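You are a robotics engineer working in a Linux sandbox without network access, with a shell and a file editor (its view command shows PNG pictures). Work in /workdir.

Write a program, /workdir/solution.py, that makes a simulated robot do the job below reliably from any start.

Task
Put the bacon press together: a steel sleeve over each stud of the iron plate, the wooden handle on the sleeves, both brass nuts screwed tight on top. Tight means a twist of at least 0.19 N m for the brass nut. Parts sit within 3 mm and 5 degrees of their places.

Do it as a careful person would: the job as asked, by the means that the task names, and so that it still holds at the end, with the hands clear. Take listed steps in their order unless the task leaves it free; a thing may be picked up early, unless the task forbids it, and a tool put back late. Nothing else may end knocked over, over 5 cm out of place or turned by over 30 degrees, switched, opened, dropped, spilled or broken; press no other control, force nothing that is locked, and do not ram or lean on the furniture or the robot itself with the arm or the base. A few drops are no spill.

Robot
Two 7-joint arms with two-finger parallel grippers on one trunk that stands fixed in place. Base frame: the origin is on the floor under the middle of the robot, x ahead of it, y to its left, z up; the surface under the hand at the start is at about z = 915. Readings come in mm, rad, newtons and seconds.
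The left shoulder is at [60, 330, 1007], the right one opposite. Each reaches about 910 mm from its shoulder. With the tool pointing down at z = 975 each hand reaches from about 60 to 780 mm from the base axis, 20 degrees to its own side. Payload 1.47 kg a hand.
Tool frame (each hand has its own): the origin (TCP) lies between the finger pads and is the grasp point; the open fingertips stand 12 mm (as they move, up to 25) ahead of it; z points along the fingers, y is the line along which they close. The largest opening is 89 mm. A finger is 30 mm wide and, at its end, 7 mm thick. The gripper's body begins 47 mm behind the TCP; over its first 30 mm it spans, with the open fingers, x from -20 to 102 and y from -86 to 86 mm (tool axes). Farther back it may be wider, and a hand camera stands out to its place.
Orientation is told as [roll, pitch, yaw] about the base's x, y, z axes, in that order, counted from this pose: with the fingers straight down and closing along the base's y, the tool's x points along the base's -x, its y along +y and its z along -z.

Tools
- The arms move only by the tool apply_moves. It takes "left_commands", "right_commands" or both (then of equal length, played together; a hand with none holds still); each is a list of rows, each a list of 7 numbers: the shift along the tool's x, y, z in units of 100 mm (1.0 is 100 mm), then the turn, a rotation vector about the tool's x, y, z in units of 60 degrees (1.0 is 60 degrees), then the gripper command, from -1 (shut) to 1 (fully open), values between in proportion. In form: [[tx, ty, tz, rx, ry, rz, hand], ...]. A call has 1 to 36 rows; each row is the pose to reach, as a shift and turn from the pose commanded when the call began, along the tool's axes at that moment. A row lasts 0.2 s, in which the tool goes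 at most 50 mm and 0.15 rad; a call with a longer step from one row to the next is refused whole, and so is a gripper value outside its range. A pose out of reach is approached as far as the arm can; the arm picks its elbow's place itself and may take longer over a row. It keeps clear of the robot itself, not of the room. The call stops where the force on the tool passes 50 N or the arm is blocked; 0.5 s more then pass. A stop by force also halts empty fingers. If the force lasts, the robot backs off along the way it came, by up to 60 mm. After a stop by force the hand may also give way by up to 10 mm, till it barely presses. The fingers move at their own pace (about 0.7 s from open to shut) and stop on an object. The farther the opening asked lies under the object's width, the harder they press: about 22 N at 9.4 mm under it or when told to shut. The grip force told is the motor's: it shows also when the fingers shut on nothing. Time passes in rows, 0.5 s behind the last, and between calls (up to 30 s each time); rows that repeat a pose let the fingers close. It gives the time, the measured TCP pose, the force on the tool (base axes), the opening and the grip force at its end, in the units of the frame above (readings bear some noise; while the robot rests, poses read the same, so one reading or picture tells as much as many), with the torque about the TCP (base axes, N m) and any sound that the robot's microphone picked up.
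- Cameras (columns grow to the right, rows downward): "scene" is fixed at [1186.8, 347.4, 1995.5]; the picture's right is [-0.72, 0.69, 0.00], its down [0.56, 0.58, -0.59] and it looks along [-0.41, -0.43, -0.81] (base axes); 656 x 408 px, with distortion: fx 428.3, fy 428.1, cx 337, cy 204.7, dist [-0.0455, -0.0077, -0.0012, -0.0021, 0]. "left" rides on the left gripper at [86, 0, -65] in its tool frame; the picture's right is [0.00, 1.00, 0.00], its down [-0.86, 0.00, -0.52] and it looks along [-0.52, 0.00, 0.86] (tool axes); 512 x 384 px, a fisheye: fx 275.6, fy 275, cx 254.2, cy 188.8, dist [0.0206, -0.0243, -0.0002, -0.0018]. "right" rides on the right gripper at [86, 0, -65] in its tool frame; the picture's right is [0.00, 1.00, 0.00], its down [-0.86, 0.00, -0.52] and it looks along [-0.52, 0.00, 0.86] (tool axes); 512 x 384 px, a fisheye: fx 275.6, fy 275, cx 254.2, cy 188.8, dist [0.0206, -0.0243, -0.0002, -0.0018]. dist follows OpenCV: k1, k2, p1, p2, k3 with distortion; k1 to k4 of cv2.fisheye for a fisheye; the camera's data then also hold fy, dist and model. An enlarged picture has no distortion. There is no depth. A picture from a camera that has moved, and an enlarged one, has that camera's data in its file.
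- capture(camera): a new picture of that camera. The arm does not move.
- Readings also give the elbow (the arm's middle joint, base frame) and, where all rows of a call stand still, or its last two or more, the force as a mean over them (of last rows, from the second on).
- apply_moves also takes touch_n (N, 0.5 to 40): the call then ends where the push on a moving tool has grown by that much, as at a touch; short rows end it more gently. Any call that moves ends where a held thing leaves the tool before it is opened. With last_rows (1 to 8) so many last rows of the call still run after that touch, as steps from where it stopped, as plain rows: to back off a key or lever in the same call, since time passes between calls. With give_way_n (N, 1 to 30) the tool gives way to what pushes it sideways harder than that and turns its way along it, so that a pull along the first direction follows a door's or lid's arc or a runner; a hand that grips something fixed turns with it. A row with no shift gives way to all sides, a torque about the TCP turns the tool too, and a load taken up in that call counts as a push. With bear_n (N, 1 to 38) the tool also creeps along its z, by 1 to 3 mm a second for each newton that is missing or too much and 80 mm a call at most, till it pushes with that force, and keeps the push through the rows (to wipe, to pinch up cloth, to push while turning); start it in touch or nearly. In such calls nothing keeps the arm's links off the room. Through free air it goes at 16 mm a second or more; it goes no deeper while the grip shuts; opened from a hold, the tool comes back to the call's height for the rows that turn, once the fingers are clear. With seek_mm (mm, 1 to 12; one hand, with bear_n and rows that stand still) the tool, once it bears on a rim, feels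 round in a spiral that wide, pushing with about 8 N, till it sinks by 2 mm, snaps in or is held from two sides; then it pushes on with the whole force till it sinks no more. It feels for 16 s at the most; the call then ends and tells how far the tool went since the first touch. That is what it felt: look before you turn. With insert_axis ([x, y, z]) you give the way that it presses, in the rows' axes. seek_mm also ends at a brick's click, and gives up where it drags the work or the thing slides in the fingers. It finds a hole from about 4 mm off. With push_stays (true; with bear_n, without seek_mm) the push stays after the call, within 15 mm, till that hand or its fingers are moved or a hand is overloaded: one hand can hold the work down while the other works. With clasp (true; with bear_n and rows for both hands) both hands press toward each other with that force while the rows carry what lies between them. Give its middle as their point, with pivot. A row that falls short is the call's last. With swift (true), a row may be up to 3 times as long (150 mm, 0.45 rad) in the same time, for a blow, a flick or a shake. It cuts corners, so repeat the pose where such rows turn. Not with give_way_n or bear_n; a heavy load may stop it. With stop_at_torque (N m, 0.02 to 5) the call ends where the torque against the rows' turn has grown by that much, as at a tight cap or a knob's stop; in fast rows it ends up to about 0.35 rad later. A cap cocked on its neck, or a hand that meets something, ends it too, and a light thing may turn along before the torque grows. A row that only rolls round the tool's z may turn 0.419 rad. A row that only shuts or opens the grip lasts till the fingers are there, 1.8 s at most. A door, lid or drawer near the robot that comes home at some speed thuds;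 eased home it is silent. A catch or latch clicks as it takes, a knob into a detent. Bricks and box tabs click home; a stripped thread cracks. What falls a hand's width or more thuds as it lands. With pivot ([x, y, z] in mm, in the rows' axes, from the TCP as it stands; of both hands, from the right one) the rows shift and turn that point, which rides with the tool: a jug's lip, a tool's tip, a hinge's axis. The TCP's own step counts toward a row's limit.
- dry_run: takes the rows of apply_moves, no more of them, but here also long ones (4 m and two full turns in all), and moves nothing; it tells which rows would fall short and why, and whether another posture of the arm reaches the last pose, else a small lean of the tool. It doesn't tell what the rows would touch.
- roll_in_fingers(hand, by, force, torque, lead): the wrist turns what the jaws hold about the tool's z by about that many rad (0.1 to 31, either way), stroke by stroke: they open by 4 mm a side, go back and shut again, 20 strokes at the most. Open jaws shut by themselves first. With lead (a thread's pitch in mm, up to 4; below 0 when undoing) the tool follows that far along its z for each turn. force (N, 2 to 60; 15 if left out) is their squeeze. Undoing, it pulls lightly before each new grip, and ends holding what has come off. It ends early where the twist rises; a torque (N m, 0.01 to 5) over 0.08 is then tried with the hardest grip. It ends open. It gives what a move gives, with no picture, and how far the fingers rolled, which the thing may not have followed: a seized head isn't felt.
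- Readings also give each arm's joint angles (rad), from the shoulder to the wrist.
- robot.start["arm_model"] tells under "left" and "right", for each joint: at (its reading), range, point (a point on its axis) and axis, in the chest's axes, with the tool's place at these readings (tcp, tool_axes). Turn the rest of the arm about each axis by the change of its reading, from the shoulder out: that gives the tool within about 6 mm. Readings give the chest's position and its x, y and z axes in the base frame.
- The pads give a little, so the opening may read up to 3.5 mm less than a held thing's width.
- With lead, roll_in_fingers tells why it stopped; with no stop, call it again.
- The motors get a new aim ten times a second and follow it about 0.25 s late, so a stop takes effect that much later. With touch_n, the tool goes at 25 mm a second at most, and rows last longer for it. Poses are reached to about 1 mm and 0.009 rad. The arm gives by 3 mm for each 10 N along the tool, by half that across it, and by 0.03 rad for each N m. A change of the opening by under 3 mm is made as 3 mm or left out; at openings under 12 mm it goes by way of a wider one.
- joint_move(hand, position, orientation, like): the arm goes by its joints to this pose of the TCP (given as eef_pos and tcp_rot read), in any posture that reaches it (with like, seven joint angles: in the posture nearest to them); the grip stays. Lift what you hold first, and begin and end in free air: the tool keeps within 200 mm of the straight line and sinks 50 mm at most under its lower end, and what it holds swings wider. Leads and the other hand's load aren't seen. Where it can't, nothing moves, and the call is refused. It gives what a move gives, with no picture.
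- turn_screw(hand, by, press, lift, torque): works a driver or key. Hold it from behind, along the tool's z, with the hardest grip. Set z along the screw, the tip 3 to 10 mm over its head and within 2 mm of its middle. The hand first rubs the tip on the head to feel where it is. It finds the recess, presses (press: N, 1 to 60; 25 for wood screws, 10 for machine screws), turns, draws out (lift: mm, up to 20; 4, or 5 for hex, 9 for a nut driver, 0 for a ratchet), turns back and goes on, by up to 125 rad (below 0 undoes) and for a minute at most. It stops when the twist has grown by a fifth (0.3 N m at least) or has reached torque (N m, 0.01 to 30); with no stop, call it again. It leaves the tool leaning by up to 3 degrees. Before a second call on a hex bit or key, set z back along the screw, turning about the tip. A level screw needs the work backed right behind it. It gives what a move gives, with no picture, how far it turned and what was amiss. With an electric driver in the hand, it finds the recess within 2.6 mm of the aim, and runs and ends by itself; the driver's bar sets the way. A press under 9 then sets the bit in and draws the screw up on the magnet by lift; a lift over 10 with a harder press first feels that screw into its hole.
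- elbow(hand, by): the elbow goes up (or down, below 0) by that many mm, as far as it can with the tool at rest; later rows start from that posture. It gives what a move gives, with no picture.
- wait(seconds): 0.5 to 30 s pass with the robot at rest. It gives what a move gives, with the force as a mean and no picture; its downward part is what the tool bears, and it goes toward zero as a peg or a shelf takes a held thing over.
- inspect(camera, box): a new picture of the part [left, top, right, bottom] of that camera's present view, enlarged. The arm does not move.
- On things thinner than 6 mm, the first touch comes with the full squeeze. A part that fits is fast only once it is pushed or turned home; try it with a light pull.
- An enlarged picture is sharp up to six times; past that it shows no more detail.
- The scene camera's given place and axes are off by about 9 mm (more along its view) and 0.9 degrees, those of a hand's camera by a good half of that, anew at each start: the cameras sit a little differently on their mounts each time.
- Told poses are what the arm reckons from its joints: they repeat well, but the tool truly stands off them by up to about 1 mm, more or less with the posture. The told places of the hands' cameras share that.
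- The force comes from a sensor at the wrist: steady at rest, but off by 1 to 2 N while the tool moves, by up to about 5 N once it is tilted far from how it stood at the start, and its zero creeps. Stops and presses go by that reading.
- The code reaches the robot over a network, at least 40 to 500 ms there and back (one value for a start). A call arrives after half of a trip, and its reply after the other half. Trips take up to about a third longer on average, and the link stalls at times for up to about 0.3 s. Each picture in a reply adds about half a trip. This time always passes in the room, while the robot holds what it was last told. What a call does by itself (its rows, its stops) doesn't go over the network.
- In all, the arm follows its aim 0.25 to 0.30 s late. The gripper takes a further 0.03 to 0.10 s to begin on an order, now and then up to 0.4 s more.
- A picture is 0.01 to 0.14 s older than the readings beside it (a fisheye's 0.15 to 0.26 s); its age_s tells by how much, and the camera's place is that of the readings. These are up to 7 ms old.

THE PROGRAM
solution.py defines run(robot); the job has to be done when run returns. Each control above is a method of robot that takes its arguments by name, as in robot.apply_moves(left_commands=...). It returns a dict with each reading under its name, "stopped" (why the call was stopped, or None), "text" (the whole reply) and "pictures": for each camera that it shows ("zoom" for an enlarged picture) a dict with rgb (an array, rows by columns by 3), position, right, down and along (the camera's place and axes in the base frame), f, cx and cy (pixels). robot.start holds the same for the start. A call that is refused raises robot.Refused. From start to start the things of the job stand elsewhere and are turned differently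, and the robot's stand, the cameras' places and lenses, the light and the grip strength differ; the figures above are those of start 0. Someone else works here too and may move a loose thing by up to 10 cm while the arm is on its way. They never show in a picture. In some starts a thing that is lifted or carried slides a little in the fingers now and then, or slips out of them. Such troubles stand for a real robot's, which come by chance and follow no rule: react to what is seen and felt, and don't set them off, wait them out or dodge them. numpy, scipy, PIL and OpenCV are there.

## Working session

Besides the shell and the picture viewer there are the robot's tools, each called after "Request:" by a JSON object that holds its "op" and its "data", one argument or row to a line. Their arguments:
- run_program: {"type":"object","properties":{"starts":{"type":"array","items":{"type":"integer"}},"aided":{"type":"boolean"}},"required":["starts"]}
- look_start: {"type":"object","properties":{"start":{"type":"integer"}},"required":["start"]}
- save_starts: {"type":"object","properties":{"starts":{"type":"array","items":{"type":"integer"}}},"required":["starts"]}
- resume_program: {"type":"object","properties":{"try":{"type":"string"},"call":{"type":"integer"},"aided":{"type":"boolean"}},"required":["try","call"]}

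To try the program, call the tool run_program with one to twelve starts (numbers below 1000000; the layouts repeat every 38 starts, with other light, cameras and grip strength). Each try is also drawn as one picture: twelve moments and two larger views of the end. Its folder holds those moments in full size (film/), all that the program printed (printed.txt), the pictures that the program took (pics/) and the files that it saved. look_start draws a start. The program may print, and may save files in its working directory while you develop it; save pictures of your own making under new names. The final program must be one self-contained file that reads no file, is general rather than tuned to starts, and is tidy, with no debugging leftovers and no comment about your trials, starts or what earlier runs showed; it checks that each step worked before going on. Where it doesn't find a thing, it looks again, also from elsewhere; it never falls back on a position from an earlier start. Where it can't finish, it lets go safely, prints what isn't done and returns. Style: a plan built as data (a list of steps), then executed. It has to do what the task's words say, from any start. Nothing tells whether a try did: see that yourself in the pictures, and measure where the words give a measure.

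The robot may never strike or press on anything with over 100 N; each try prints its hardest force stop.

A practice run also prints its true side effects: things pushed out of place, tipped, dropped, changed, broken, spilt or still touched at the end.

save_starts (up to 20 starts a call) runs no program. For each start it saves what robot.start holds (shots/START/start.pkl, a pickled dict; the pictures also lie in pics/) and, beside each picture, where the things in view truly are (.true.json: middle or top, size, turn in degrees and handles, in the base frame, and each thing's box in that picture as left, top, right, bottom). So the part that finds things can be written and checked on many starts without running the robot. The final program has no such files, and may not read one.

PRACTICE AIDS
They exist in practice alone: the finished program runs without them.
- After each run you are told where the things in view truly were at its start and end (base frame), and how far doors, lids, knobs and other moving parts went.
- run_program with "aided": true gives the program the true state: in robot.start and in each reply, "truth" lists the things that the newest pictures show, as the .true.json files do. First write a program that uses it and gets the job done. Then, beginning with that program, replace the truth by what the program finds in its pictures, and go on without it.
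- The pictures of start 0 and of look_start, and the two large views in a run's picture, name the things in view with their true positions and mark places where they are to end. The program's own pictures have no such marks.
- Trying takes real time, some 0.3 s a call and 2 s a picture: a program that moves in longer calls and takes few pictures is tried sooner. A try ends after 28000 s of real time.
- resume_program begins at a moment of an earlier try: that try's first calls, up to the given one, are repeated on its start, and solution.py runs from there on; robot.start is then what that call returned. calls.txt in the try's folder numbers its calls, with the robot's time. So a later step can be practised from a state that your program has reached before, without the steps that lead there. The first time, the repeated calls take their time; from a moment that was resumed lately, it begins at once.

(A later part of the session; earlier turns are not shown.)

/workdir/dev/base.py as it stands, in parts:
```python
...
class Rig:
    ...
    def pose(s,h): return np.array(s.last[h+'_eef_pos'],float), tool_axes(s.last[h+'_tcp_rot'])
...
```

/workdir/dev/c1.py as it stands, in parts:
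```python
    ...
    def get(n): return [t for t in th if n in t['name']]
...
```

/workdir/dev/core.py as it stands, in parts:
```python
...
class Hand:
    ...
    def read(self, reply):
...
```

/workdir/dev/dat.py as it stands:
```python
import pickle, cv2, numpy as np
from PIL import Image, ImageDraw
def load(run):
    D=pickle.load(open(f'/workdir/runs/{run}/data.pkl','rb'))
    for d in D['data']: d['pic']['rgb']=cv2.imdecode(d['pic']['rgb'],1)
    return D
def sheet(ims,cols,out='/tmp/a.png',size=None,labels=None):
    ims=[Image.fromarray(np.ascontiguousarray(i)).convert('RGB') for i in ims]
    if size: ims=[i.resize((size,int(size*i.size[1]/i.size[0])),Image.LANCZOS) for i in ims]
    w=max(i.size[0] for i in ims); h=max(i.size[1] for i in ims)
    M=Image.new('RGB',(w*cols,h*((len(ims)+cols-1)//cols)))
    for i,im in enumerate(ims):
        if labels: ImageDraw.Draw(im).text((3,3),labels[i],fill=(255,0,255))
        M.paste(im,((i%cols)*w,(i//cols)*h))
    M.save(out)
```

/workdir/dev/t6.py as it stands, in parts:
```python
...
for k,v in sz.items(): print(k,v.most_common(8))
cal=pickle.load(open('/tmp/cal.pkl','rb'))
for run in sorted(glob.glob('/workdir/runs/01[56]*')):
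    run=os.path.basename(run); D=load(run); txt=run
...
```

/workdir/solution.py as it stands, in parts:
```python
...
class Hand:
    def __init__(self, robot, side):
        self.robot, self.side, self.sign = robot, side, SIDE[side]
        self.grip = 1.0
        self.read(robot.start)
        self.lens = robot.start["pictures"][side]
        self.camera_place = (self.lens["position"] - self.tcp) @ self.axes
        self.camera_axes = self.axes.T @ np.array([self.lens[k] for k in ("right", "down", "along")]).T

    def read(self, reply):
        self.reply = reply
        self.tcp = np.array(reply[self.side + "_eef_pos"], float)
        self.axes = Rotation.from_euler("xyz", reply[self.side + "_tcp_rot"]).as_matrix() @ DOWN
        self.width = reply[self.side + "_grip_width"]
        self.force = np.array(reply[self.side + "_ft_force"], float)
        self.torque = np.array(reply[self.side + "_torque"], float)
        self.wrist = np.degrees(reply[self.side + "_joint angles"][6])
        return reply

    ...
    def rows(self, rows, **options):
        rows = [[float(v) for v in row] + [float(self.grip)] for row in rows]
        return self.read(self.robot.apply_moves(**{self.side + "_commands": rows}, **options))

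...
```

View /tmp/b.png

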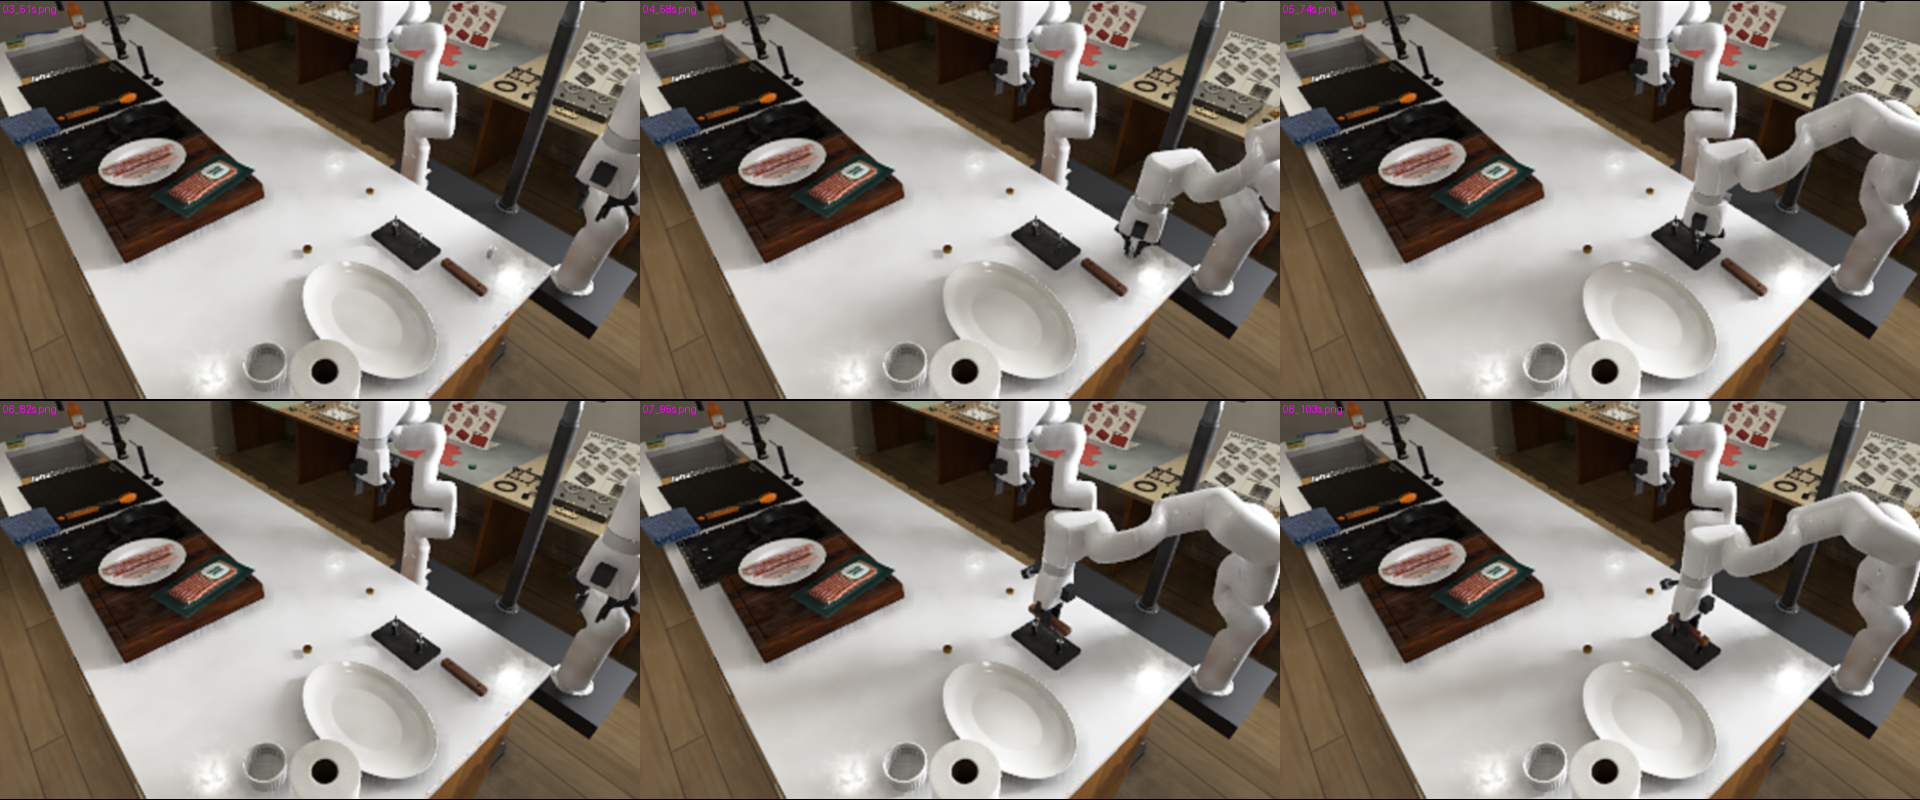

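```bash
mkdir -p /workdir/src && cd /workdir/src && cat > a_base.py <<'E'
"""Put the bacon press together: a sleeve on each stud, the handle on the sleeves, both nuts tight.

Lengths are in mm and angles in degrees unless a name or a robot call says otherwise.
"""
from dataclasses import dataclass, replace
from typing import Callable

import cv2
import numpy as np
from scipy.optimize import least_squares, minimize
from scipy.spatial.transform import Rotation

UP = np.array([0.0, 0.0, 1.0])
DOWN = np.diag([-1.0, 1.0, -1.0])
COUNTER = 915.0
STUD_TIP = COUNTER + 77.0
STUD_OFFSET = 45.0
CLEAR = STUD_TIP + 14.0
FINGERTIP = 25.5
TWIST_WANTED = 0.25
SURE = 0.8


class Mishap(Exception):
    """A step did not turn out as meant and may be tried again."""


# Geometry

def unit(vector):
    return vector / np.linalg.norm(vector)


def turn(vector):
    return Rotation.from_rotvec(vector).as_matrix()


def yawed(degrees):
    return turn(UP * np.radians(degrees))


def wrap(degrees):
    return (degrees + 180.0) % 360.0 - 180.0


def bearing(vector):
    return np.degrees(np.arctan2(vector[1], vector[0]))


def apart(a, b):
    return np.hypot(a[0] - b[0], a[1] - b[1])


def tool_axes(heading, lean=0.0):
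    """Tool axes for a heading about the vertical and a lean that lifts the camera's side."""
    return Rotation.from_euler("yz", [lean, heading], degrees=True).as_matrix() @ DOWN


# Outlines: rows of a point and a tangent, about a thing's middle, for an eye at a given place

def ring(radius, centre, count, start=0.0, sweep=360.0):
    angle = np.radians(start + sweep * (np.arange(count) + 0.5) / count)
    out = np.c_[np.cos(angle), np.sin(angle), 0 * angle]
    return np.c_[centre + radius * out, np.cross(UP, out)]


def line(first, last, count):
    return np.c_[np.linspace(first, last, count), np.tile(unit(np.subtract(last, first)), (count, 1))]


def flanks(radius, top, bottom, eye, count):
    side = yawed(bearing(eye))[:, 1] * radius
    return np.vstack([line(s + UP * top, s + UP * bottom, count) for s in (side, -side)])


def slab(length, width, height, corner, fillet, eye):
    """Silhouette of a block with round corners and edges."""
    x, y, pieces = length / 2 - corner, width / 2 - corner, []
    for quarter, (a, b) in enumerate([(1, 1), (-1, 1), (-1, -1), (1, -1)]):
        pieces.append(ring(corner, (a * x, b * y, 0), 4, 90.0 * quarter, 90.0))
    for s in (1, -1):
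        pieces.append(line([s * x, s * width / 2, 0], [-s * x, s * width / 2, 0], 18))
        pieces.append(line([s * length / 2, -s * y, 0], [s * length / 2, s * y, 0], int(18 * y / x) + 2))
    points, tangents = np.hsplit(np.vstack(pieces), 2)
    out = np.cross(tangents, UP)
    slant = np.arctan2(((eye - points) * out).sum(1), eye[2])[:, None]
    drop = np.sign(slant) * (height / 2 - fillet) + fillet * np.sin(slant)
    return np.c_[points + out * fillet * (np.cos(slant) - 1) - UP * drop, tangents]


def sleeve_outline(eye):
    rise = np.degrees(np.arctan2(eye[2] - 18.0, np.hypot(eye[0], eye[1])))
    pieces = [ring(8.5, UP * 18.0, 40)]
    if rise > 8.0:
        pieces += [ring(4.0, UP * 18.0, 20), ring(3.35, UP * 17.35, 20)]
    if rise < 75.0:
        pieces += [flanks(9.0, 16.0, -16.0, eye, 10), ring(9.0, UP * -17.5, 14, bearing(eye) - 80.0, 160.0)]
    return np.vstack(pieces)


def nut_outline(eye):
    rise = np.degrees(np.arctan2(eye[2] - 7.5, np.hypot(eye[0], eye[1])))
    if rise > 25.0:
        return np.vstack([ring(11.7, UP * 7.5, 44), ring(3.25, UP * 7.5, 26)])
    return np.vstack([ring(11.7, UP * 7.5, 30, bearing(eye) + 90.0, 180.0), flanks(12.7, 6.0, -6.0, eye, 8),
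                      ring(11.7, UP * -7.5, 30, bearing(eye) - 90.0, 180.0)])


def handle_outline(eye):
    holes = [ring(3.55, (s * STUD_OFFSET, 0, 9.0), 26) for s in (1, -1)]
    return np.vstack(holes + [slab(135.4, 28.3, 18.0, 8.9, 2.2, eye)])


def plate_outline(eye):
    return slab(177.0, 111.0, 8.0, 13.7, 3.0, eye)


def stud_outline(eye):
    return np.vstack([ring(1.96, 0 * UP, 24), flanks(3.04, -2.0, -11.0, eye, 8),
                      ring(3.04, UP * -1.5, 12, bearing(eye) + 90.0, 180.0),
                      ring(3.04, UP * -11.65, 12, bearing(eye) - 90.0, 180.0)])


def studs_outline(eye):
    offsets = [np.array([s * STUD_OFFSET, 0, 0, 0, 0, 0]) for s in (1, -1)]
    return np.vstack([stud_outline(eye - offset[:3]) + offset for offset in offsets])


@dataclass(frozen=True)
class Kind:
    name: str
    outline: Callable
    length: float
    width: float
    height: float
    count: int = 1
    seat: float = 0.0
    bite: float = 0.0

    @property
    def round(self):
        return self.length == self.width


PLATE = Kind("plate", plate_outline, 177.0, 111.0, 8.0)
STUD = Kind("stud", stud_outline, 6.0, 6.0, 24.0)
STUDS = Kind("studs", studs_outline, 96.0, 6.0, 24.0)
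SLEEVE = Kind("sleeve", sleeve_outline, 18.0, 18.0, 36.0, count=2, seat=COUNTER + 29.0, bite=20.0)
HANDLE = Kind("handle", handle_outline, 135.4, 28.0, 18.0, count=1, seat=COUNTER + 56.0, bite=15.5)
NUT = Kind("nut", nut_outline, 26.0, 26.0, 15.0, count=2, seat=COUNTER + 78.0, bite=12.5)
PARTS = (HANDLE, NUT, SLEEVE)


@dataclass(frozen=True, eq=False)
class Thing:
    """A thing's middle and axes (z along its hole), and how well a picture bore them out."""
    kind: Kind
    centre: np.ndarray
    axes: np.ndarray
    score: float = 0.0

    @property
    def upright(self):
        return abs(self.axes[2, 2]) > 0.7

    def cloud(self):
        """Points that fill its shape."""
        kind = self.kind
        spans = [np.linspace(-s / 2, s / 2, int(s / 9) + 2) for s in (kind.length, kind.width, kind.height)]
        points = np.stack(np.meshgrid(*spans), -1).reshape(-1, 3)
        if kind.round:
            points[:, :2] *= kind.width / 2 / np.maximum(np.hypot(points[:, :1], points[:, 1:2]), kind.width / 2)
        return self.centre + points @ self.axes.T
E
cat > b_see.py <<'E'


# Seeing

def sample(image, pixels):
    pixels = pixels.astype(np.float32)
    return cv2.remap(image, pixels[..., 0], pixels[..., 1], cv2.INTER_LINEAR)


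def shift(direction, span):
    """A freedom for View.fit: a twist that moves an outline by about 1 mm, and how far to search."""
    return np.r_[direction, 0.0, 0.0, 0.0], span


def spin(axis, radius, degrees):
    return np.r_[0.0, 0.0, 0.0, axis / radius], np.radians(degrees) * radius


def level(kind, span, degrees=0.0):
    """Freedoms of a thing that stands on a level surface."""
    shifts = [shift([1.0, 0.0, 0.0], span), shift([0.0, 1.0, 0.0], span)]
    return shifts if kind.round else shifts + [spin(UP, kind.length / 2.5, degrees)]


class View:
    """A picture together with the corrected place of its camera."""

    def __init__(self, picture, fix):
        self.lens, self.rgb, self.slopes = picture, picture["rgb"], {}
        self.correct(fix)

    def correct(self, fix):
        told = np.array([self.lens[key] for key in ("right", "down", "along")]).T
        self.place, self.axes = self.lens["position"] + told @ fix[:3], told @ turn(fix[3:])
        return self

    def project(self, points):
        return pixels_of((points - self.place) @ self.axes, self.lens)

    def scale(self, point):
        return self.lens["f"] / np.linalg.norm(point - self.place)

    def edges(self, blur):
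        """Structure tensor of the picture at a blur in pixels, and the level of its grain."""
        if blur not in self.slopes:
            image = cv2.GaussianBlur(np.log(self.rgb.astype(np.float32) + 20.0), (0, 0), blur)
            gx, gy = cv2.Sobel(image, -1, 1, 0), cv2.Sobel(image, -1, 0, 1)
            tensor = np.dstack([(gx * gx).sum(2), (gx * gy).sum(2), (gy * gy).sum(2)])
            grain = np.sqrt(np.median(tensor[..., 0] + tensor[..., 2]))
            self.slopes[blur] = tensor, 1.5 * grain + 0.03 / blur
        return self.slopes[blur]

    def agreement(self, points, tangents, blur):
        """How well the picture's edges run along the given lines (0: not at all)."""
        tensor, grain = self.edges(blur)
        pixels = self.project(points)
        way = self.project(points + 0.05 * tangents) - pixels
        x, y = np.moveaxis(way / (np.linalg.norm(way, axis=-1, keepdims=True) + 1e-9), -1, 0)
        xx, xy, yy = np.moveaxis(sample(tensor, pixels), -1, 0)
        along = np.maximum(xx * x * x + 2 * xy * x * y + yy * y * y, 0.0)
        across = np.maximum(xx + yy - along, 0.0)
        return np.log((np.sqrt(across) + grain) / (np.sqrt(along) + grain)).mean(-1)

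    def fit(self, thing, freedoms, coarse=0.6):
        """The thing, moved within its freedoms to where its outline best lies on the picture's edges."""
        outline = thing.kind.outline((self.place - thing.centre) @ thing.axes)
        points, tangents = outline[:, :3] @ thing.axes.T, outline[:, 3:] @ thing.axes.T
        twists, spans = (np.array(column) for column in zip(*freedoms))
        scale = self.scale(thing.centre)

        def score(amounts, blur):
            moves = np.atleast_2d(amounts) @ twists
            back = turn(-moves[:, 3:])
            return self.agreement(thing.centre + moves[:, None, :3] + points @ back, tangents @ back, blur)

        step = max(coarse, 1.0 / scale)
        blurs = sorted({round(max(scale * mm, 1.0), 1) for mm in (0.7 * coarse, 0.3 * coarse, 0.1)}, reverse=True)
        grid = np.meshgrid(*[step * np.arange(-(span // step), span // step + 1) for span in spans])
        grid = np.stack(grid, -1).reshape(-1, len(spans))
        scores = [score(batch, blurs[0]) for batch in np.array_split(grid, len(grid) // 1000 + 1)]
        best = grid[np.argmax(np.concatenate(scores))]
        for blur in blurs:
            simplex = best + np.vstack([0 * best, np.eye(len(best)) * blur / scale])
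            found = minimize(lambda a: np.maximum(np.abs(a) - spans - step, 0).sum() - score(a, blur)[0], best,
                             method="Nelder-Mead", options=dict(initial_simplex=simplex, xatol=0.02, fatol=1e-3))
            best = found.x
        move = best @ twists
        return Thing(thing.kind, thing.centre + move[:3], turn(move[3:]) @ thing.axes, -found.fun)


def pixels_of(local, lens):
    flat, depth = local[..., :2], local[..., 2:]
    if lens.get("model") == "fisheye":
        off = np.linalg.norm(flat, axis=-1, keepdims=True) + 1e-9
        angle = np.minimum(np.arctan2(off, depth), 1.35)
        flat = flat / off * angle * np.polyval(np.r_[lens["dist"][::-1], 1.0], angle ** 2)
    else:
        flat = flat / np.maximum(depth, 1.0)
    return flat * [lens["f"], lens.get("fy", lens["f"])] + [lens["cx"], lens["cy"]]


class Chart:
    """The counter from above, drawn from one picture, with the places where a part may lie."""
    PITCH = 2.0
    GROUND = np.stack(np.broadcast_arrays(np.arange(160.0, 900.0, PITCH)[:, None],
                                          np.arange(-560.0, 560.0, PITCH), COUNTER + 10.0), -1)

    def __init__(self, view, seen):
        colour = np.log(sample(view.rgb, view.project(self.GROUND)).astype(np.float32) + 8.0)
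        light = colour.mean(2)
        low, high = np.percentile(light[seen], [70, 92])
        colour -= np.median(colour[seen & (light >= low) & (light <= high)], axis=0)
        self.seen, self.light = seen, colour.mean(2)
        red, green, blue = np.moveaxis(colour, -1, 0)
        yellow = seen & (green - blue > 0.56) & (red - green < 0.62 * (green - blue))
        self.masks = {NUT: yellow, HANDLE: seen & (red - blue > 0.36) & ~yellow,
                      PLATE: seen & (self.light < -0.9) & (red - blue < 0.3)}

    def peaks(self, response, least, radius):
        """Cells where a response peaks, strongest first."""
        size = 2 * int(radius / self.PITCH) + 1
        cells = np.argwhere((response >= cv2.dilate(response, np.ones((size, size)))) & (response > least))
        kept = []
        for cell in sorted(map(tuple, cells), key=lambda c: -response[c]):
            if all(apart(cell, other) * self.PITCH > radius for other in kept):
                kept.append(cell)
        return kept

    def patches(self, kind):
        """Guesses for a kind of thing from its colour and size."""
        reach = int((kind.length / 2 + 30.0) / self.PITCH)
        offsets = np.moveaxis(np.mgrid[-reach:reach + 1, -reach:reach + 1], 0, -1) * self.PITCH
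        yaws, responses = [0.0] if kind.round else np.arange(0.0, 180.0, 6.0), []
        for yaw in yaws:
            beyond = (np.abs(offsets @ yawed(yaw)[:2, :2]) - [kind.length / 2, kind.width / 2]).max(-1)
            inside, around = beyond < -2.0, (beyond > 6.0) & (beyond < 16.0)
            kernel = (inside / inside.sum() - 1.5 * around / around.sum()).astype(np.float32)
            responses.append(cv2.filter2D(self.masks[kind].astype(np.float32), -1, kernel))
        best = np.argmax(responses, axis=0)
        cells = self.peaks(np.max(responses, axis=0), 0.2 if kind.round else 0.4, kind.length * 0.8)
        return [Thing(kind, self.GROUND[cell], yawed(yaws[best[cell]])) for cell in cells[:kind.count + 2]]

    def specks(self):
        """Places of small things of any colour, plainest first."""
        corners = cv2.cornerMinEigenVal(cv2.GaussianBlur(self.light, (0, 0), 0.8), 7)
        corners[cv2.erode(self.seen.astype(np.uint8), np.ones((9, 9))) == 0] = 0.0
        return [self.GROUND[cell] for cell in self.peaks(np.sqrt(np.maximum(corners, 0.0)), 0.012, 18.0)]
E
cat > /workdir/dev/t8.py <<'E'
import sys,glob,os,pickle,time
exec(open('/workdir/src/a_base.py').read()+open('/workdir/src/b_see.py').read())
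from dat import *
cal=pickle.load(open('/tmp/cal.pkl','rb'))
def seen(view,tcp,axes,points):
    px=view.project(points); inside=(np.abs(px-[256,192])<[252,188]).all(-1)&(np.linalg.norm(px-[256,192],axis=-1)<280)
    eye=(view.place-tcp)@axes; ray=(points-tcp)@axes-eye
    t=(17-eye[0])/np.minimum(ray[...,0],-1e-6); y,z=eye[1]+t*ray[...,1],eye[2]+t*ray[...,2]
    return inside&~((t<1)&(z<29)&(np.abs(y)<np.interp(z,[-28,-10,12,14],[90,26,22,12])))
ims=[]; TF=[]
for run in sorted(glob.glob('/workdir/runs/01[56]*')):
    run=os.path.basename(run); D=load(run)
    for d in D['data']:
        if d['tag']!='surveyA': continue
        t0=time.time()
        v=View(d['pic'],cal[run,d['side']][0][:6]); ch=Chart(v,seen(v,d['tcp'],d['axes'],Chart.GROUND))
        im=sample(v.rgb,v.project(Chart.GROUND)); im[~ch.seen]//=3
        txt=''
        cell=lambda c:(int((c[1]+560)/2),int((c[0]-160)/2))
        for k,col in((PLATE,(255,0,0)),(HANDLE,(0,200,0)),(NUT,(0,0,255))):
            for g in ch.patches(k):
                g=replace(g,centre=np.r_[g.centre[:2],COUNTER+k.height/2])
                f=v.fit(g,level(k,12,5),2.0); cv2.circle(im,cell(g.centre),4,col,-1)
                e=min([apart(f.centre,t['centre']) for t in d['truth'] if k.name in t['name']]+[999])
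                txt+=f' {k.name[0]}:{f.score:.1f}/{e:.0f}'
        sp=ch.specks(); txt+=f' |{len(sp)}'
        for i,p in enumerate(sp):
            cv2.circle(im,cell(p),6,(255,0,255),1)
            mid=v.place+(p-v.place)*(v.place[2]-940)/(v.place[2]-p[2]); mid[2]=933
            f=v.fit(Thing(SLEEVE,mid,np.eye(3)),level(SLEEVE,20),1.0)
            e=min([apart(f.centre,t['centre']) for t in d['truth'] if 'sleeve' in t['name']]+[999])
            TF.append((e<5,f.score))
            if e<5: txt+=f' s#{i}:{f.score:.2f}'
            elif f.score>0.45: txt+=f' F{f.score:.2f}'
        print(run,d['side'][0],txt,'%.1fs'%(time.time()-t0)); ims.append(im)
sheet(ims[:12],3,'/tmp/a.png')
E
cd /workdir/dev && python t8.py
```

```text
015_start0 l  p:2.2/3 h:1.7/3 h:0.5/701 n:1.0/4 n:1.2/3 |115 s#0:1.15 F0.63 F0.85 F0.57 s#7:1.11 F0.71 F0.49 s#21:1.14 F0.48 F0.59 F0.58 3.1s
015_start0 r  p:2.5/2 h:1.6/3 h:0.6/816 n:1.5/2 |71 F1.06 F0.45 F0.60 F0.54 F0.45 F0.93 2.3s
015_start2 l  p:2.4/0 p:0.4/738 p:0.3/731 h:1.7/2 h:0.5/135 h:0.1/244 n:1.0/3 |127 s#0:1.26 F0.56 F0.56 s#6:1.20 F0.72 s#17:1.16 F0.49 F0.57 3.6s
015_start2 r  p:2.6/3 h:1.6/1 h:0.9/388 h:0.6/341 n:1.4/0 |94 F0.49 F0.83 s#2:1.26 s#3:1.29 F0.83 F1.05 F0.51 F0.48 F0.51 s#15:1.29 F0.59 2.8s
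015_start4 l  p:2.3/3 h:1.6/3 n:1.1/2 n:1.0/4 |106 s#2:0.98 F0.69 F0.51 F0.79 F0.53 F0.48 F0.50 F0.50 F0.48 3.1s
015_start4 r  p:2.5/2 h:1.5/3 h:0.4/748 n:1.6/2 |69 s#0:1.25 F1.17 s#2:1.29 F0.52 F0.51 s#17:0.70 F0.62 2.5s
015_start5 l  p:2.3/3 p:0.1/679 h:1.5/3 h:0.8/669 n:1.4/2 n:1.2/2 |136 s#0:0.86 F0.49 F1.01 F0.83 s#7:1.16 F0.50 4.0s
015_start5 r  p:2.1/1 h:1.5/1 h:0.6/705 n:1.5/2 n:1.4/2 |107 F0.57 F1.09 F0.89 s#3:1.01 F0.46 F0.46 F0.45 s#23:1.10 2.9s
016_start1 l  p:2.3/2 h:1.8/2 n:1.1/2 n:1.1/2 n:0.1/156 n:0.3/258 |117 F0.61 F0.61 s#3:1.07 F0.79 F0.47 s#6:0.89 s#7:1.08 F0.76 F0.55 s#14:1.07 F0.50 3.3s
016_start1 r  p:0.1/37 h:1.6/2 h:0.2/207 n:1.4/2 n:1.3/1 n:0.3/145 n:0.3/124 |87 s#1:0.79 F0.94 F1.00 s#6:0.87 F0.45 2.7s
016_start11 l  p:2.5/3 p:0.1/669 p:-0.1/633 h:1.8/1 h:0.6/243 h:0.9/731 n:1.2/1 n:1.5/2 |114 F0.48 F1.13 F0.50 s#5:1.28 F0.85 F0.47 F0.48 F0.49 3.3s
016_start11 r  p:2.3/2 h:1.4/2 h:0.6/453 h:0.8/760 n:1.6/2 n:1.3/3 |72 s#1:1.27 F0.82 s#7:1.27 F0.98 F0.64 F0.64 F0.65 s#19:1.27 F0.47 F0.52 F0.46 F0.50 2.3s
016_start12 l  p:2.3/2 p:0.5/738 h:1.5/1 n:1.0/1 |130 s#3:0.76 F0.77 s#5:1.03 F0.51 F0.51 F0.57 F0.56 F0.53 F0.49 F0.58 3.4s
016_start12 r  p:2.4/6 p:0.5/412 h:1.3/10 n:1.2/8 n:1.1/11 |87 F0.52 F0.79 F0.77 F0.47 F0.53 F0.52 F0.48 F0.49 F0.49 F0.45 F0.46 2.7s
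016_start15 l  p:2.2/4 p:0.1/635 p:0.0/662 h:0.6/33 h:0.7/637 h:0.2/351 n:1.3/3 n:1.1/4 |131 F0.75 s#2:1.06 s#5:1.12 F0.84 F0.47 s#20:1.12 3.9s
016_start15 r  p:2.3/2 h:1.3/4 n:1.3/2 |80 s#0:1.29 F0.46 s#2:0.87 F0.86 F0.47 F0.47 F0.65 2.5s
016_start17 l  p:2.6/6 h:1.8/3 h:0.6/144 h:0.1/398 n:1.4/3 n:1.3/9 |93 F0.46 F0.68 F0.82 F1.09 F0.62 F1.27 s#10:1.31 F0.54 F0.46 F0.54 F0.51 3.0s
016_start17 r  p:2.6/2 p:0.6/419 h:1.3/3 h:0.7/840 h:0.6/492 n:1.3/3 n:1.5/1 |57 s#1:1.37 F0.70 F0.85 s#5:1.27 F0.70 F1.01 F0.48 F0.63 s#17:0.90 F0.55 2.2s
016_start18 l  p:2.3/2 p:0.1/594 h:1.7/2 n:1.1/2 n:1.0/2 n:0.2/350 |111 F0.61 F0.59 s#4:1.02 F0.71 s#6:0.92 F0.71 F0.51 s#12:1.01 3.1s
016_start18 r  p:2.3/2 h:1.6/3 h:0.1/190 n:0.2/185 |84 s#0:0.96 F0.54 F0.53 2.6s
016_start21 l  p:2.4/3 h:1.7/3 h:0.5/254 h:0.1/448 n:1.6/2 n:1.2/1 |119 F0.82 s#3:1.20 F0.48 F1.19 F0.56 F0.46 F0.47 s#20:1.08 F0.54 F0.58 F0.65 F0.45 3.2s
016_start21 r  p:2.6/3 p:0.2/630 h:1.6/5 h:0.7/516 h:0.6/356 n:1.6/3 n:1.5/1 |66 F0.47 s#1:1.38 F1.00 F1.07 F0.88 F0.46 F0.48 s#24:1.35 F0.54 F0.50 F0.57 2.4s
016_start24 l  p:2.3/5 p:0.0/673 h:1.5/4 n:1.1/2 n:1.0/3 n:0.2/342 n:0.3/388 |128 F0.76 F0.75 s#4:1.09 F0.47 F0.47 F0.48 s#17:1.09 3.5s
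016_start24 r  p:0.2/40 h:1.5/1 h:0.2/244 n:1.4/1 n:0.3/167 n:0.4/181 n:0.2/179 |92 s#0:1.00 s#1:1.22 F1.00 F0.49 F0.49 F0.56 3.2s
016_start6 l  p:1.6/3 p:0.5/668 h:1.4/4 h:0.6/768 n:1.1/7 n:1.3/5 n:0.2/415 |90 s#0:1.35 F0.47 s#2:1.21 F0.83 F0.48 F0.71 F0.52 F0.53 F0.52 F0.55 F0.47 F0.56 F0.54 3.2s
016_start6 r  p:2.3/1 p:0.7/387 h:1.3/1 n:1.4/1 |65 s#0:0.90 s#2:1.11 F0.50 F1.04 F0.61 F0.50 2.5s
016_start7 l  p:2.4/1 h:1.7/2 h:0.5/275 h:0.2/390 n:1.5/2 n:1.3/3 |113 F0.51 s#3:1.16 F0.84 s#5:1.25 F0.55 F1.17 F0.55 F0.83 F0.46 F0.49 3.3s
016_start7 r  p:2.3/2 h:1.5/4 h:0.6/450 h:0.2/270 n:1.5/4 n:1.7/3 |97 s#0:1.03 F0.88 F0.52 F0.52 F0.46 F0.63 F1.15 F0.46 F0.49 F0.48 2.6s
016_start8 l  p:2.2/5 h:1.7/2 n:1.2/3 n:1.3/4 n:0.2/311 n:0.4/441 |110 F0.54 s#2:1.26 F0.49 F0.80 F0.50 F0.76 F0.49 s#17:1.26 4.1s
016_start8 r  p:2.3/5 h:1.6/2 h:0.0/237 n:0.2/198 |84 F0.46 s#1:1.05 s#5:0.97 F0.58 F0.58 F0.46 s#15:1.05 s#19:0.74 2.7s
016_start9 l  p:2.5/3 p:0.1/663 p:0.0/611 h:1.8/3 h:0.9/706 h:0.6/338 n:1.1/3 n:1.1/4 |116 s#0:1.31 F0.75 F0.69 F0.59 F0.48 F0.58 F0.49 F0.49 F0.71 F0.46 F0.58 F0.50 F0.50 F0.47 3.7s
016_start9 r  p:2.6/1 h:1.6/1 h:0.5/634 h:0.6/284 n:1.3/1 n:1.3/1 |56 F0.50 s#2:1.31 F1.04 F0.98 F0.52 s#11:0.49 s#12:0.49 F0.52 F0.67 2.2s
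```

View /tmp/a.png

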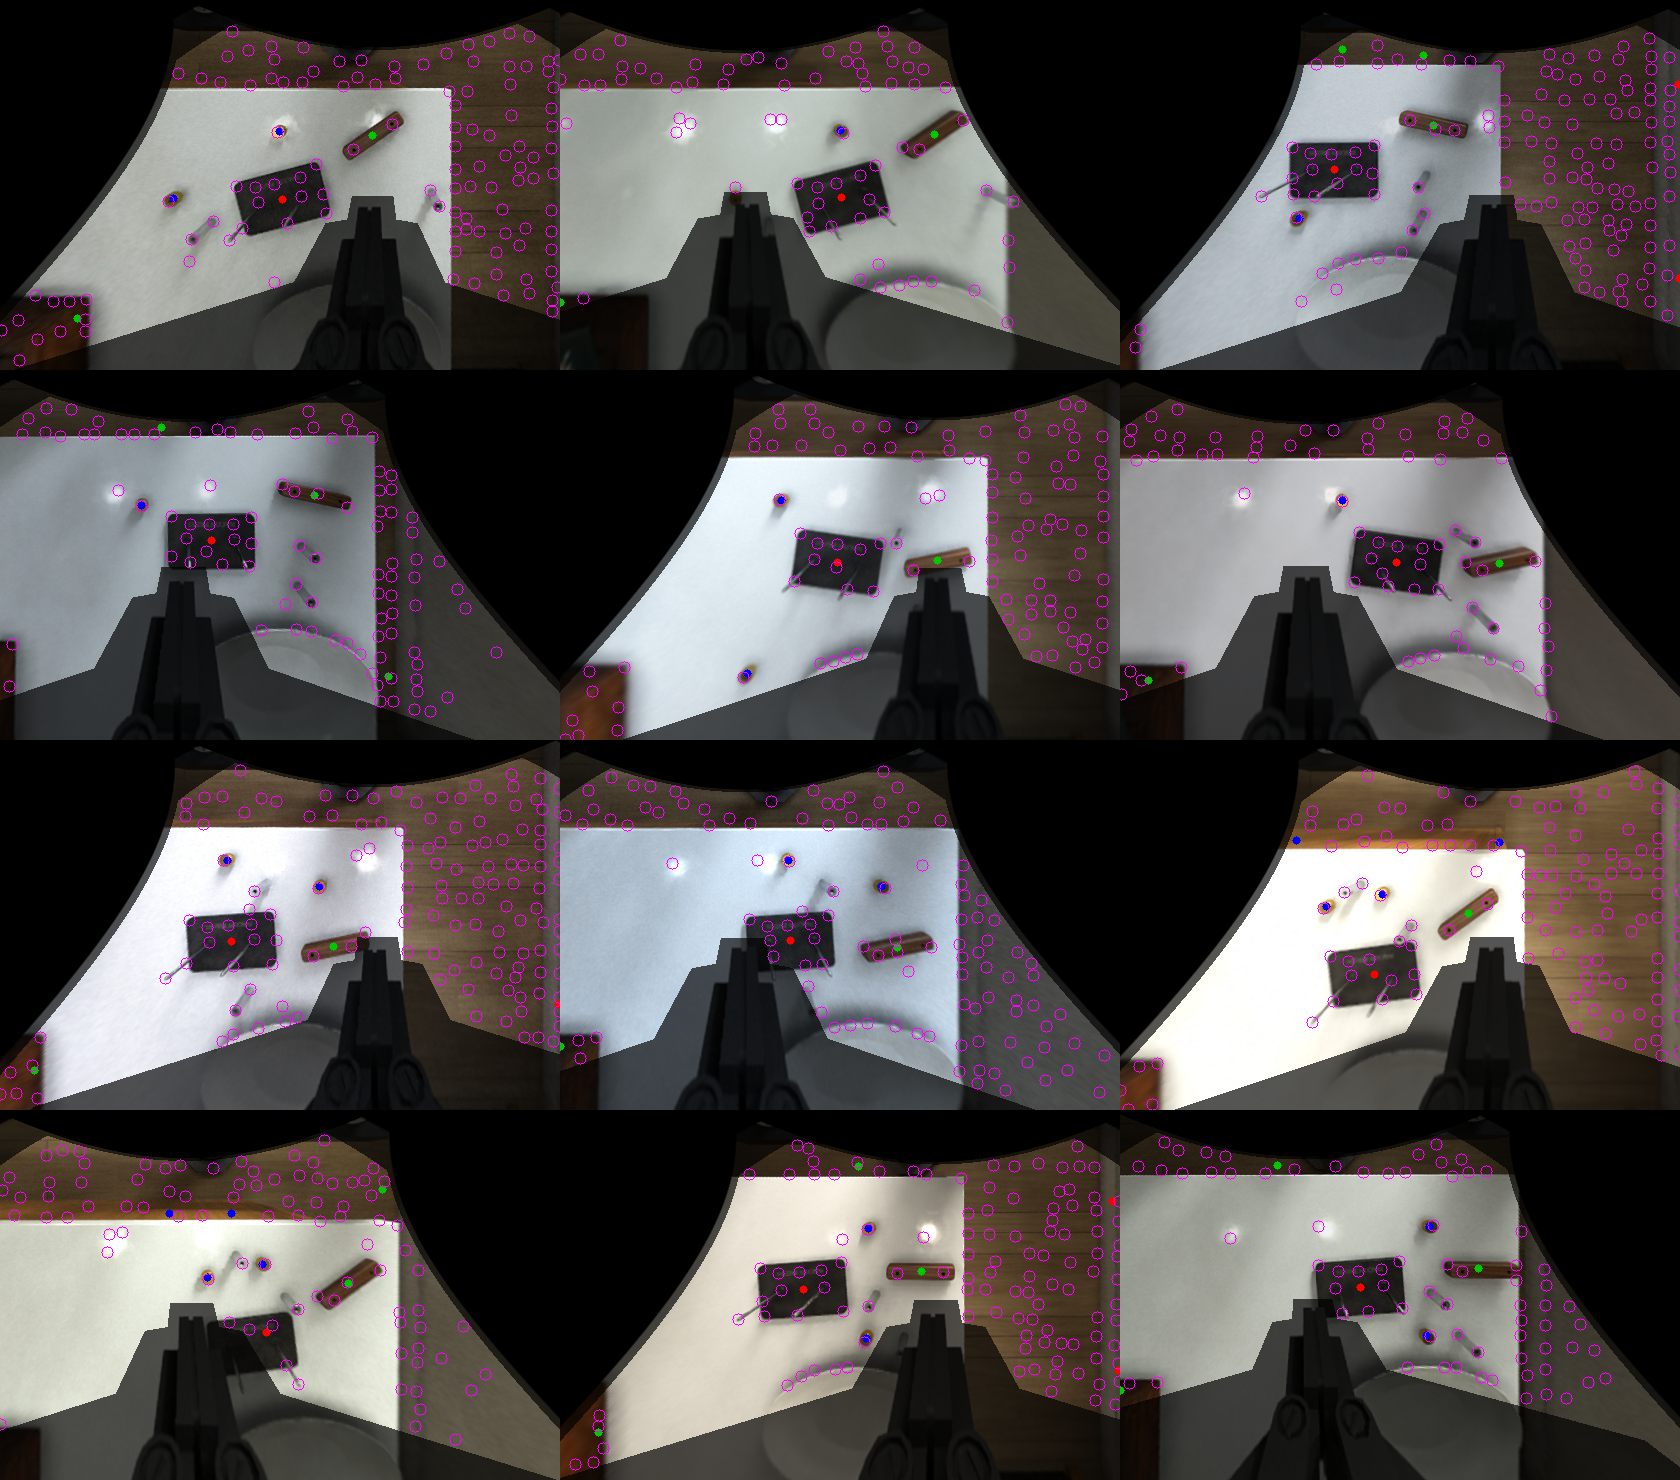

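```bash
cd /workdir/src && python - <<'E'
s=open('b_see.py').read()
i=s.index('class Chart:')
s=s[:i]+'''def recognise(view, kind, point, floor, span, coarse):
    """The best fit of a part near a sight line through a point, standing or fallen on its side."""
    def on_sight(height):
        return view.place + (point - view.place) * (view.place[2] - floor - height) / (view.place[2] - point[2])

    standing = np.r_[on_sight(0.7 * kind.height)[:2], floor + kind.height / 2]
    fits = [view.fit(Thing(kind, standing, np.eye(3)), level(kind, span), coarse)]
    if fits[0].score < PLAIN:
        lying = on_sight(kind.width / 2)
        for yaw in bearing(view.place - lying) + np.arange(-82.5, 90.0, 15.0):
            guess = Thing(kind, lying, yawed(yaw) @ turn([0.0, np.pi / 2, 0.0]))
            fits.append(view.fit(guess, level(kind, span) + [spin(UP, 15.0, 4.0)], 1.5 * coarse))
    return max(fits, key=lambda thing: thing.score)


class Chart:
    """The counter from above, drawn from one picture, with the places where a part may lie."""
    PITCH = 2.0
    GROUND = np.stack(np.broadcast_arrays(np.arange(160.0, 900.0, PITCH)[:, None],
                                          np.arange(-600.0, 600.0, PITCH), COUNTER + 10.0), -1)

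    def __init__(self, view, seen):
        colour = np.log(sample(view.rgb, view.project(self.GROUND)).astype(np.float32) + 8.0)
        light = colour.mean(2)
        low, high = np.percentile(light[seen], [70, 92])
        colour -= np.median(colour[seen & (light >= low) & (light <= high)], axis=0)
        self.light = colour.mean(2)
        red, green, blue = np.moveaxis(colour, -1, 0)
        yellow = (green - blue > 0.56) & (red - green < 0.62 * (green - blue))
        self.masks = {NUT: seen & yellow, HANDLE: seen & (red - blue > 0.36) & ~yellow,
                      PLATE: seen & (self.light < -0.9) & (red - blue < 0.3)}
        white = self.shrunk(seen & (self.light > -0.55) & (red - blue < 0.25), 8.0)
        hull = np.zeros(seen.shape, np.uint8)
        if white.any():
            cv2.fillConvexPoly(hull, cv2.convexHull(cv2.findNonZero(white.astype(np.uint8))), 1)
        near = np.linalg.norm(self.GROUND[..., :2] - view.place[:2], axis=-1) < 420.0
        self.searched = self.shrunk(seen, 8.0) & near & ~self.shrunk(hull == 0, 25.0)
        self.bare = white & near & (np.hypot(*np.gradient(cv2.GaussianBlur(self.light, (0, 0), 1.0))) < 0.035)

    @classmethod
    def shrunk(cls, mask, distance):
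        return cv2.distanceTransform(mask.astype(np.uint8), cv2.DIST_L2, 5) * cls.PITCH > distance

    def peaks(self, response, least, radius):
        """Cells where a response peaks, strongest first."""
        size = 2 * int(radius / self.PITCH) + 1
        top = response >= cv2.dilate(response, np.ones((size, size)))
        kept = []
        for cell in sorted(map(tuple, np.argwhere(top & self.searched & (response > least))), key=response.item)[::-1]:
            if all(apart(cell, other) * self.PITCH > radius for other in kept):
                kept.append(cell)
        return kept

    def patches(self, kind):
        """Guesses for a kind of thing from its colour and size."""
        reach = int((kind.length / 2 + 30.0) / self.PITCH)
        offsets = np.moveaxis(np.mgrid[-reach:reach + 1, -reach:reach + 1], 0, -1) * self.PITCH
        yaws, responses = [0.0] if kind.round else np.arange(0.0, 180.0, 6.0), []
        for yaw in yaws:
            beyond = (np.abs(offsets @ yawed(yaw)[:2, :2]) - [kind.length / 2, kind.width / 2]).max(-1)
            inside, around = beyond < -2.0, (beyond > 6.0) & (beyond < 16.0)
            kernel = (inside / inside.sum() - 1.5 * around / around.sum()).astype(np.float32)
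            responses.append(cv2.filter2D(self.masks[kind].astype(np.float32), -1, kernel))
        best = np.argmax(responses, axis=0)
        cells = self.peaks(np.max(responses, axis=0), 0.2 if kind.round else 0.4, kind.length * 0.8)
        return [Thing(kind, self.GROUND[cell], yawed(yaws[best[cell]])) for cell in cells[:kind.count + 2]]

    def specks(self):
        """Places of small things of any colour, plainest first."""
        corners = cv2.cornerMinEigenVal(cv2.GaussianBlur(self.light, (0, 0), 0.8), 7)
        return [self.GROUND[cell] for cell in self.peaks(np.sqrt(np.maximum(corners, 0.0)), 0.012, 18.0)]
'''
open('b_see.py','w').write(s)
s=open('a_base.py').read()
s=s.replace("SURE = 0.8\n","SURE = 0.8\nPLAIN = 1.2\n")
open('a_base.py','w').write(s)
E
cat > c_hand.py <<'E'


# Moving

class Hand:
    """One arm with its gripper and camera."""

    def __init__(self, robot, side):
        self.robot, self.side = robot, side
        self.sign = 1.0 if side == "left" else -1.0
        self.shoulder = np.array([60.0, 330.0 * self.sign, 1007.0])
        self.grip, self.held, self.fix = 1.0, None, np.zeros(6)
        self.read(robot.start)
        self.lens = robot.start["pictures"][side]
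        told = View(self.lens, self.fix)
        self.mount = (told.place - self.tcp) @ self.axes, self.axes.T @ told.axes

    def read(self, reply):
        self.tcp = np.array(reply[self.side + "_eef_pos"], float)
        self.axes = Rotation.from_euler("xyz", reply[self.side + "_tcp_rot"]).as_matrix() @ DOWN
        self.width = reply[self.side + "_grip_width"]
        self.force = np.array(reply[self.side + "_ft_force"], float)
        self.torque = np.array(reply[self.side + "_torque"], float)
        self.wrist = np.degrees(reply[self.side + "_joint angles"][6])
        return reply

    def azimuth(self, point):
        return bearing(point - self.shoulder)

    def wrist_at(self, tcp, axes):
        """About where the last joint would stand in a pose."""
        return self.sign * wrap(bearing(axes[:, 1]) - 90.0 - self.azimuth(tcp) - 166.0 * self.sign)

    def slack(self, tcp, axes):
        """How much farther the arm could stretch in a pose; below 0 the pose is out of reach."""
        to_wrist = tcp - 247.0 * axes[:, 2] - self.shoulder
        along = to_wrist @ axes[:, 2]
        return 648.8 - np.hypot(along, np.linalg.norm(to_wrist - along * axes[:, 2]) - 76.0)

    def strain(self, poses):
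        """A cost for a set of poses that grows near the arm's limits."""
        slack = min(self.slack(*pose) for pose in poses)
        wrist = max(abs(self.wrist_at(*pose)) for pose in poses)
        if slack < 2.0 or wrist > 148.0:
            return np.inf
        return max(0.0, 35.0 - slack) / 12.0 + (wrist / 130.0) ** 4

    def drawn_in(self, tcp, axes):
        """The nearest place toward the shoulder that is within easy reach."""
        inward = yawed(self.azimuth(tcp))[:, 0] * -5.0
        for _ in range(80):
            if self.slack(tcp, axes) > 12.0:
                break
            tcp = tcp + inward
        return tcp

    def rows(self, rows, **options):
        commands = [[float(value) for value in (*row, self.grip)] for row in rows]
        reply = self.read(self.robot.apply_moves(**{self.side + "_commands": commands}, **options))
        note('   mv', self.side[0], len(rows), options, self.tcp, 'w', self.width, 'F', self.force, 'T', self.torque, reply['stopped'])  #D
        if self.held and self.width < self.held.kind.width - 6.0:
            name, self.held = self.held.kind.name, None
            raise Mishap(f"the {name} slipped out of the {self.side} hand")
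        return reply["stopped"]

    def move(self, tcp, axes=None, opening=None, step=40.0, rest=1, **options):
        """Go straight to a pose; tells why the move was stopped, if it was."""
        if opening is not None:
            self.grip = np.clip(opening / 44.5 - 1.0, -1.0, 1.0)
        way = (tcp - self.tcp) @ self.axes
        swing = np.zeros(3) if axes is None else Rotation.from_matrix(self.axes.T @ axes).as_rotvec()
        count = int(np.clip(np.ceil(max(np.linalg.norm(way) / step, np.linalg.norm(swing) / 0.13)), 1, 36 - rest))
        last = np.r_[way / 100.0, swing / np.radians(60.0)]
        return self.rows([last * min(row / count, 1.0) for row in range(1, count + rest + 1)], **options)

    def go(self, tcp, axes, **options):
        """Go through free air to a pose, turning the way that the wrist allows."""
        wrist = self.wrist + wrap(self.wrist_at(self.tcp, self.axes) - self.wrist)
        swing = self.sign * (self.wrist_at(tcp, axes) - wrist) + wrap(self.azimuth(tcp) - self.azimuth(self.tcp))
        legs = int(abs(swing) // 140.0) + 1
        for left in range(legs, 1, -1):
            if self.move(self.tcp + (tcp - self.tcp) / left, yawed(swing / legs) @ self.axes, rest=0, **options):
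                raise Mishap(f"the {self.side} arm was stopped on its way")
        for _ in range(2):
            if self.move(tcp, axes, **options):
                raise Mishap(f"the {self.side} arm was stopped on its way")
            if np.linalg.norm(self.tcp - tcp) < 4.0 and np.abs(self.axes - axes).max() < 0.04:
                return
        raise Mishap(f"the {self.side} arm fell short of a pose")

    def settle(self, tcp, axes):
        """Go to a pose nearby and take out what is left of the arm's error."""
        self.go(tcp, axes, step=15.0)
        for _ in range(3):
            if apart(self.tcp, tcp) < 0.25 and np.abs(self.axes - axes).max() < 0.004:
                break
            self.move(tcp, axes)

    def set_opening(self, opening):
        self.move(self.tcp, opening=opening, rest=4)

    def backed_off(self, tcp, axes):
        """The place behind a pose, along the tool, where the fingers pass over the studs."""
        lowest = tcp[2] + FINGERTIP * axes[2, 2] - 15.0 * abs(axes[2, 0])
        return tcp + axes[:, 2] * min(0.0, (CLEAR + 4.0 - lowest) / axes[2, 2])

    def withdraw(self):
        clear = self.backed_off(self.tcp, self.axes)
        if np.linalg.norm(clear - self.tcp) > 2.0:
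            self.move(clear, step=20.0)

    def park(self):
        home = np.array([250.0, 420.0 * self.sign, 1170.0])
        if np.linalg.norm(self.tcp - home) > 10.0:
            self.withdraw()
            self.go(home, tool_axes(90.0 * self.sign))

    def capture(self):
        return View(self.read(self.robot.capture(camera=self.side))["pictures"][self.side], self.fix)

    def camera(self):
        place, axes = self.tcp + self.axes @ self.mount[0], self.axes @ self.mount[1]
        return place + axes @ self.fix[:3], axes @ turn(self.fix[3:])

    def look(self, thing, margin):
        """An enlarged picture of a thing and a margin round it."""
        place, axes = self.camera()
        pixels = pixels_of((thing.cloud() - place) @ axes, self.lens)
        size = np.array(self.lens["rgb"].shape[1::-1]) - 1
        half = np.ptp(pixels, axis=0).max() / 2 + margin * self.lens["f"] / np.linalg.norm(thing.centre - place)
        half = int(np.clip(half, 36, size.min() // 2))
        middle = np.clip((pixels.min(0) + pixels.max(0)) / 2, half, size - half).astype(int)
        reply = self.robot.inspect(camera=self.side, box=[int(edge) for edge in (*(middle - half), *(middle + half))])
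        return View(self.read(reply)["pictures"]["zoom"], self.fix)

    def sees(self, points):
        """Which points are in the camera's picture and not behind the shut fingers."""
        place, axes = self.camera()
        middle = np.array(self.lens["rgb"].shape[1::-1]) / 2
        off = pixels_of((points - place) @ axes, self.lens) - middle
        framed = (np.abs(off) < middle - 4.0).all(-1) & (np.linalg.norm(off, axis=-1) < self.lens["f"])
        eye, sight = (place - self.tcp) @ self.axes, (points - place) @ self.axes
        share = (17.0 - eye[0]) / np.minimum(sight[..., 0], -1e-6)
        y, z = eye[1] + share * sight[..., 1], eye[2] + share * sight[..., 2]
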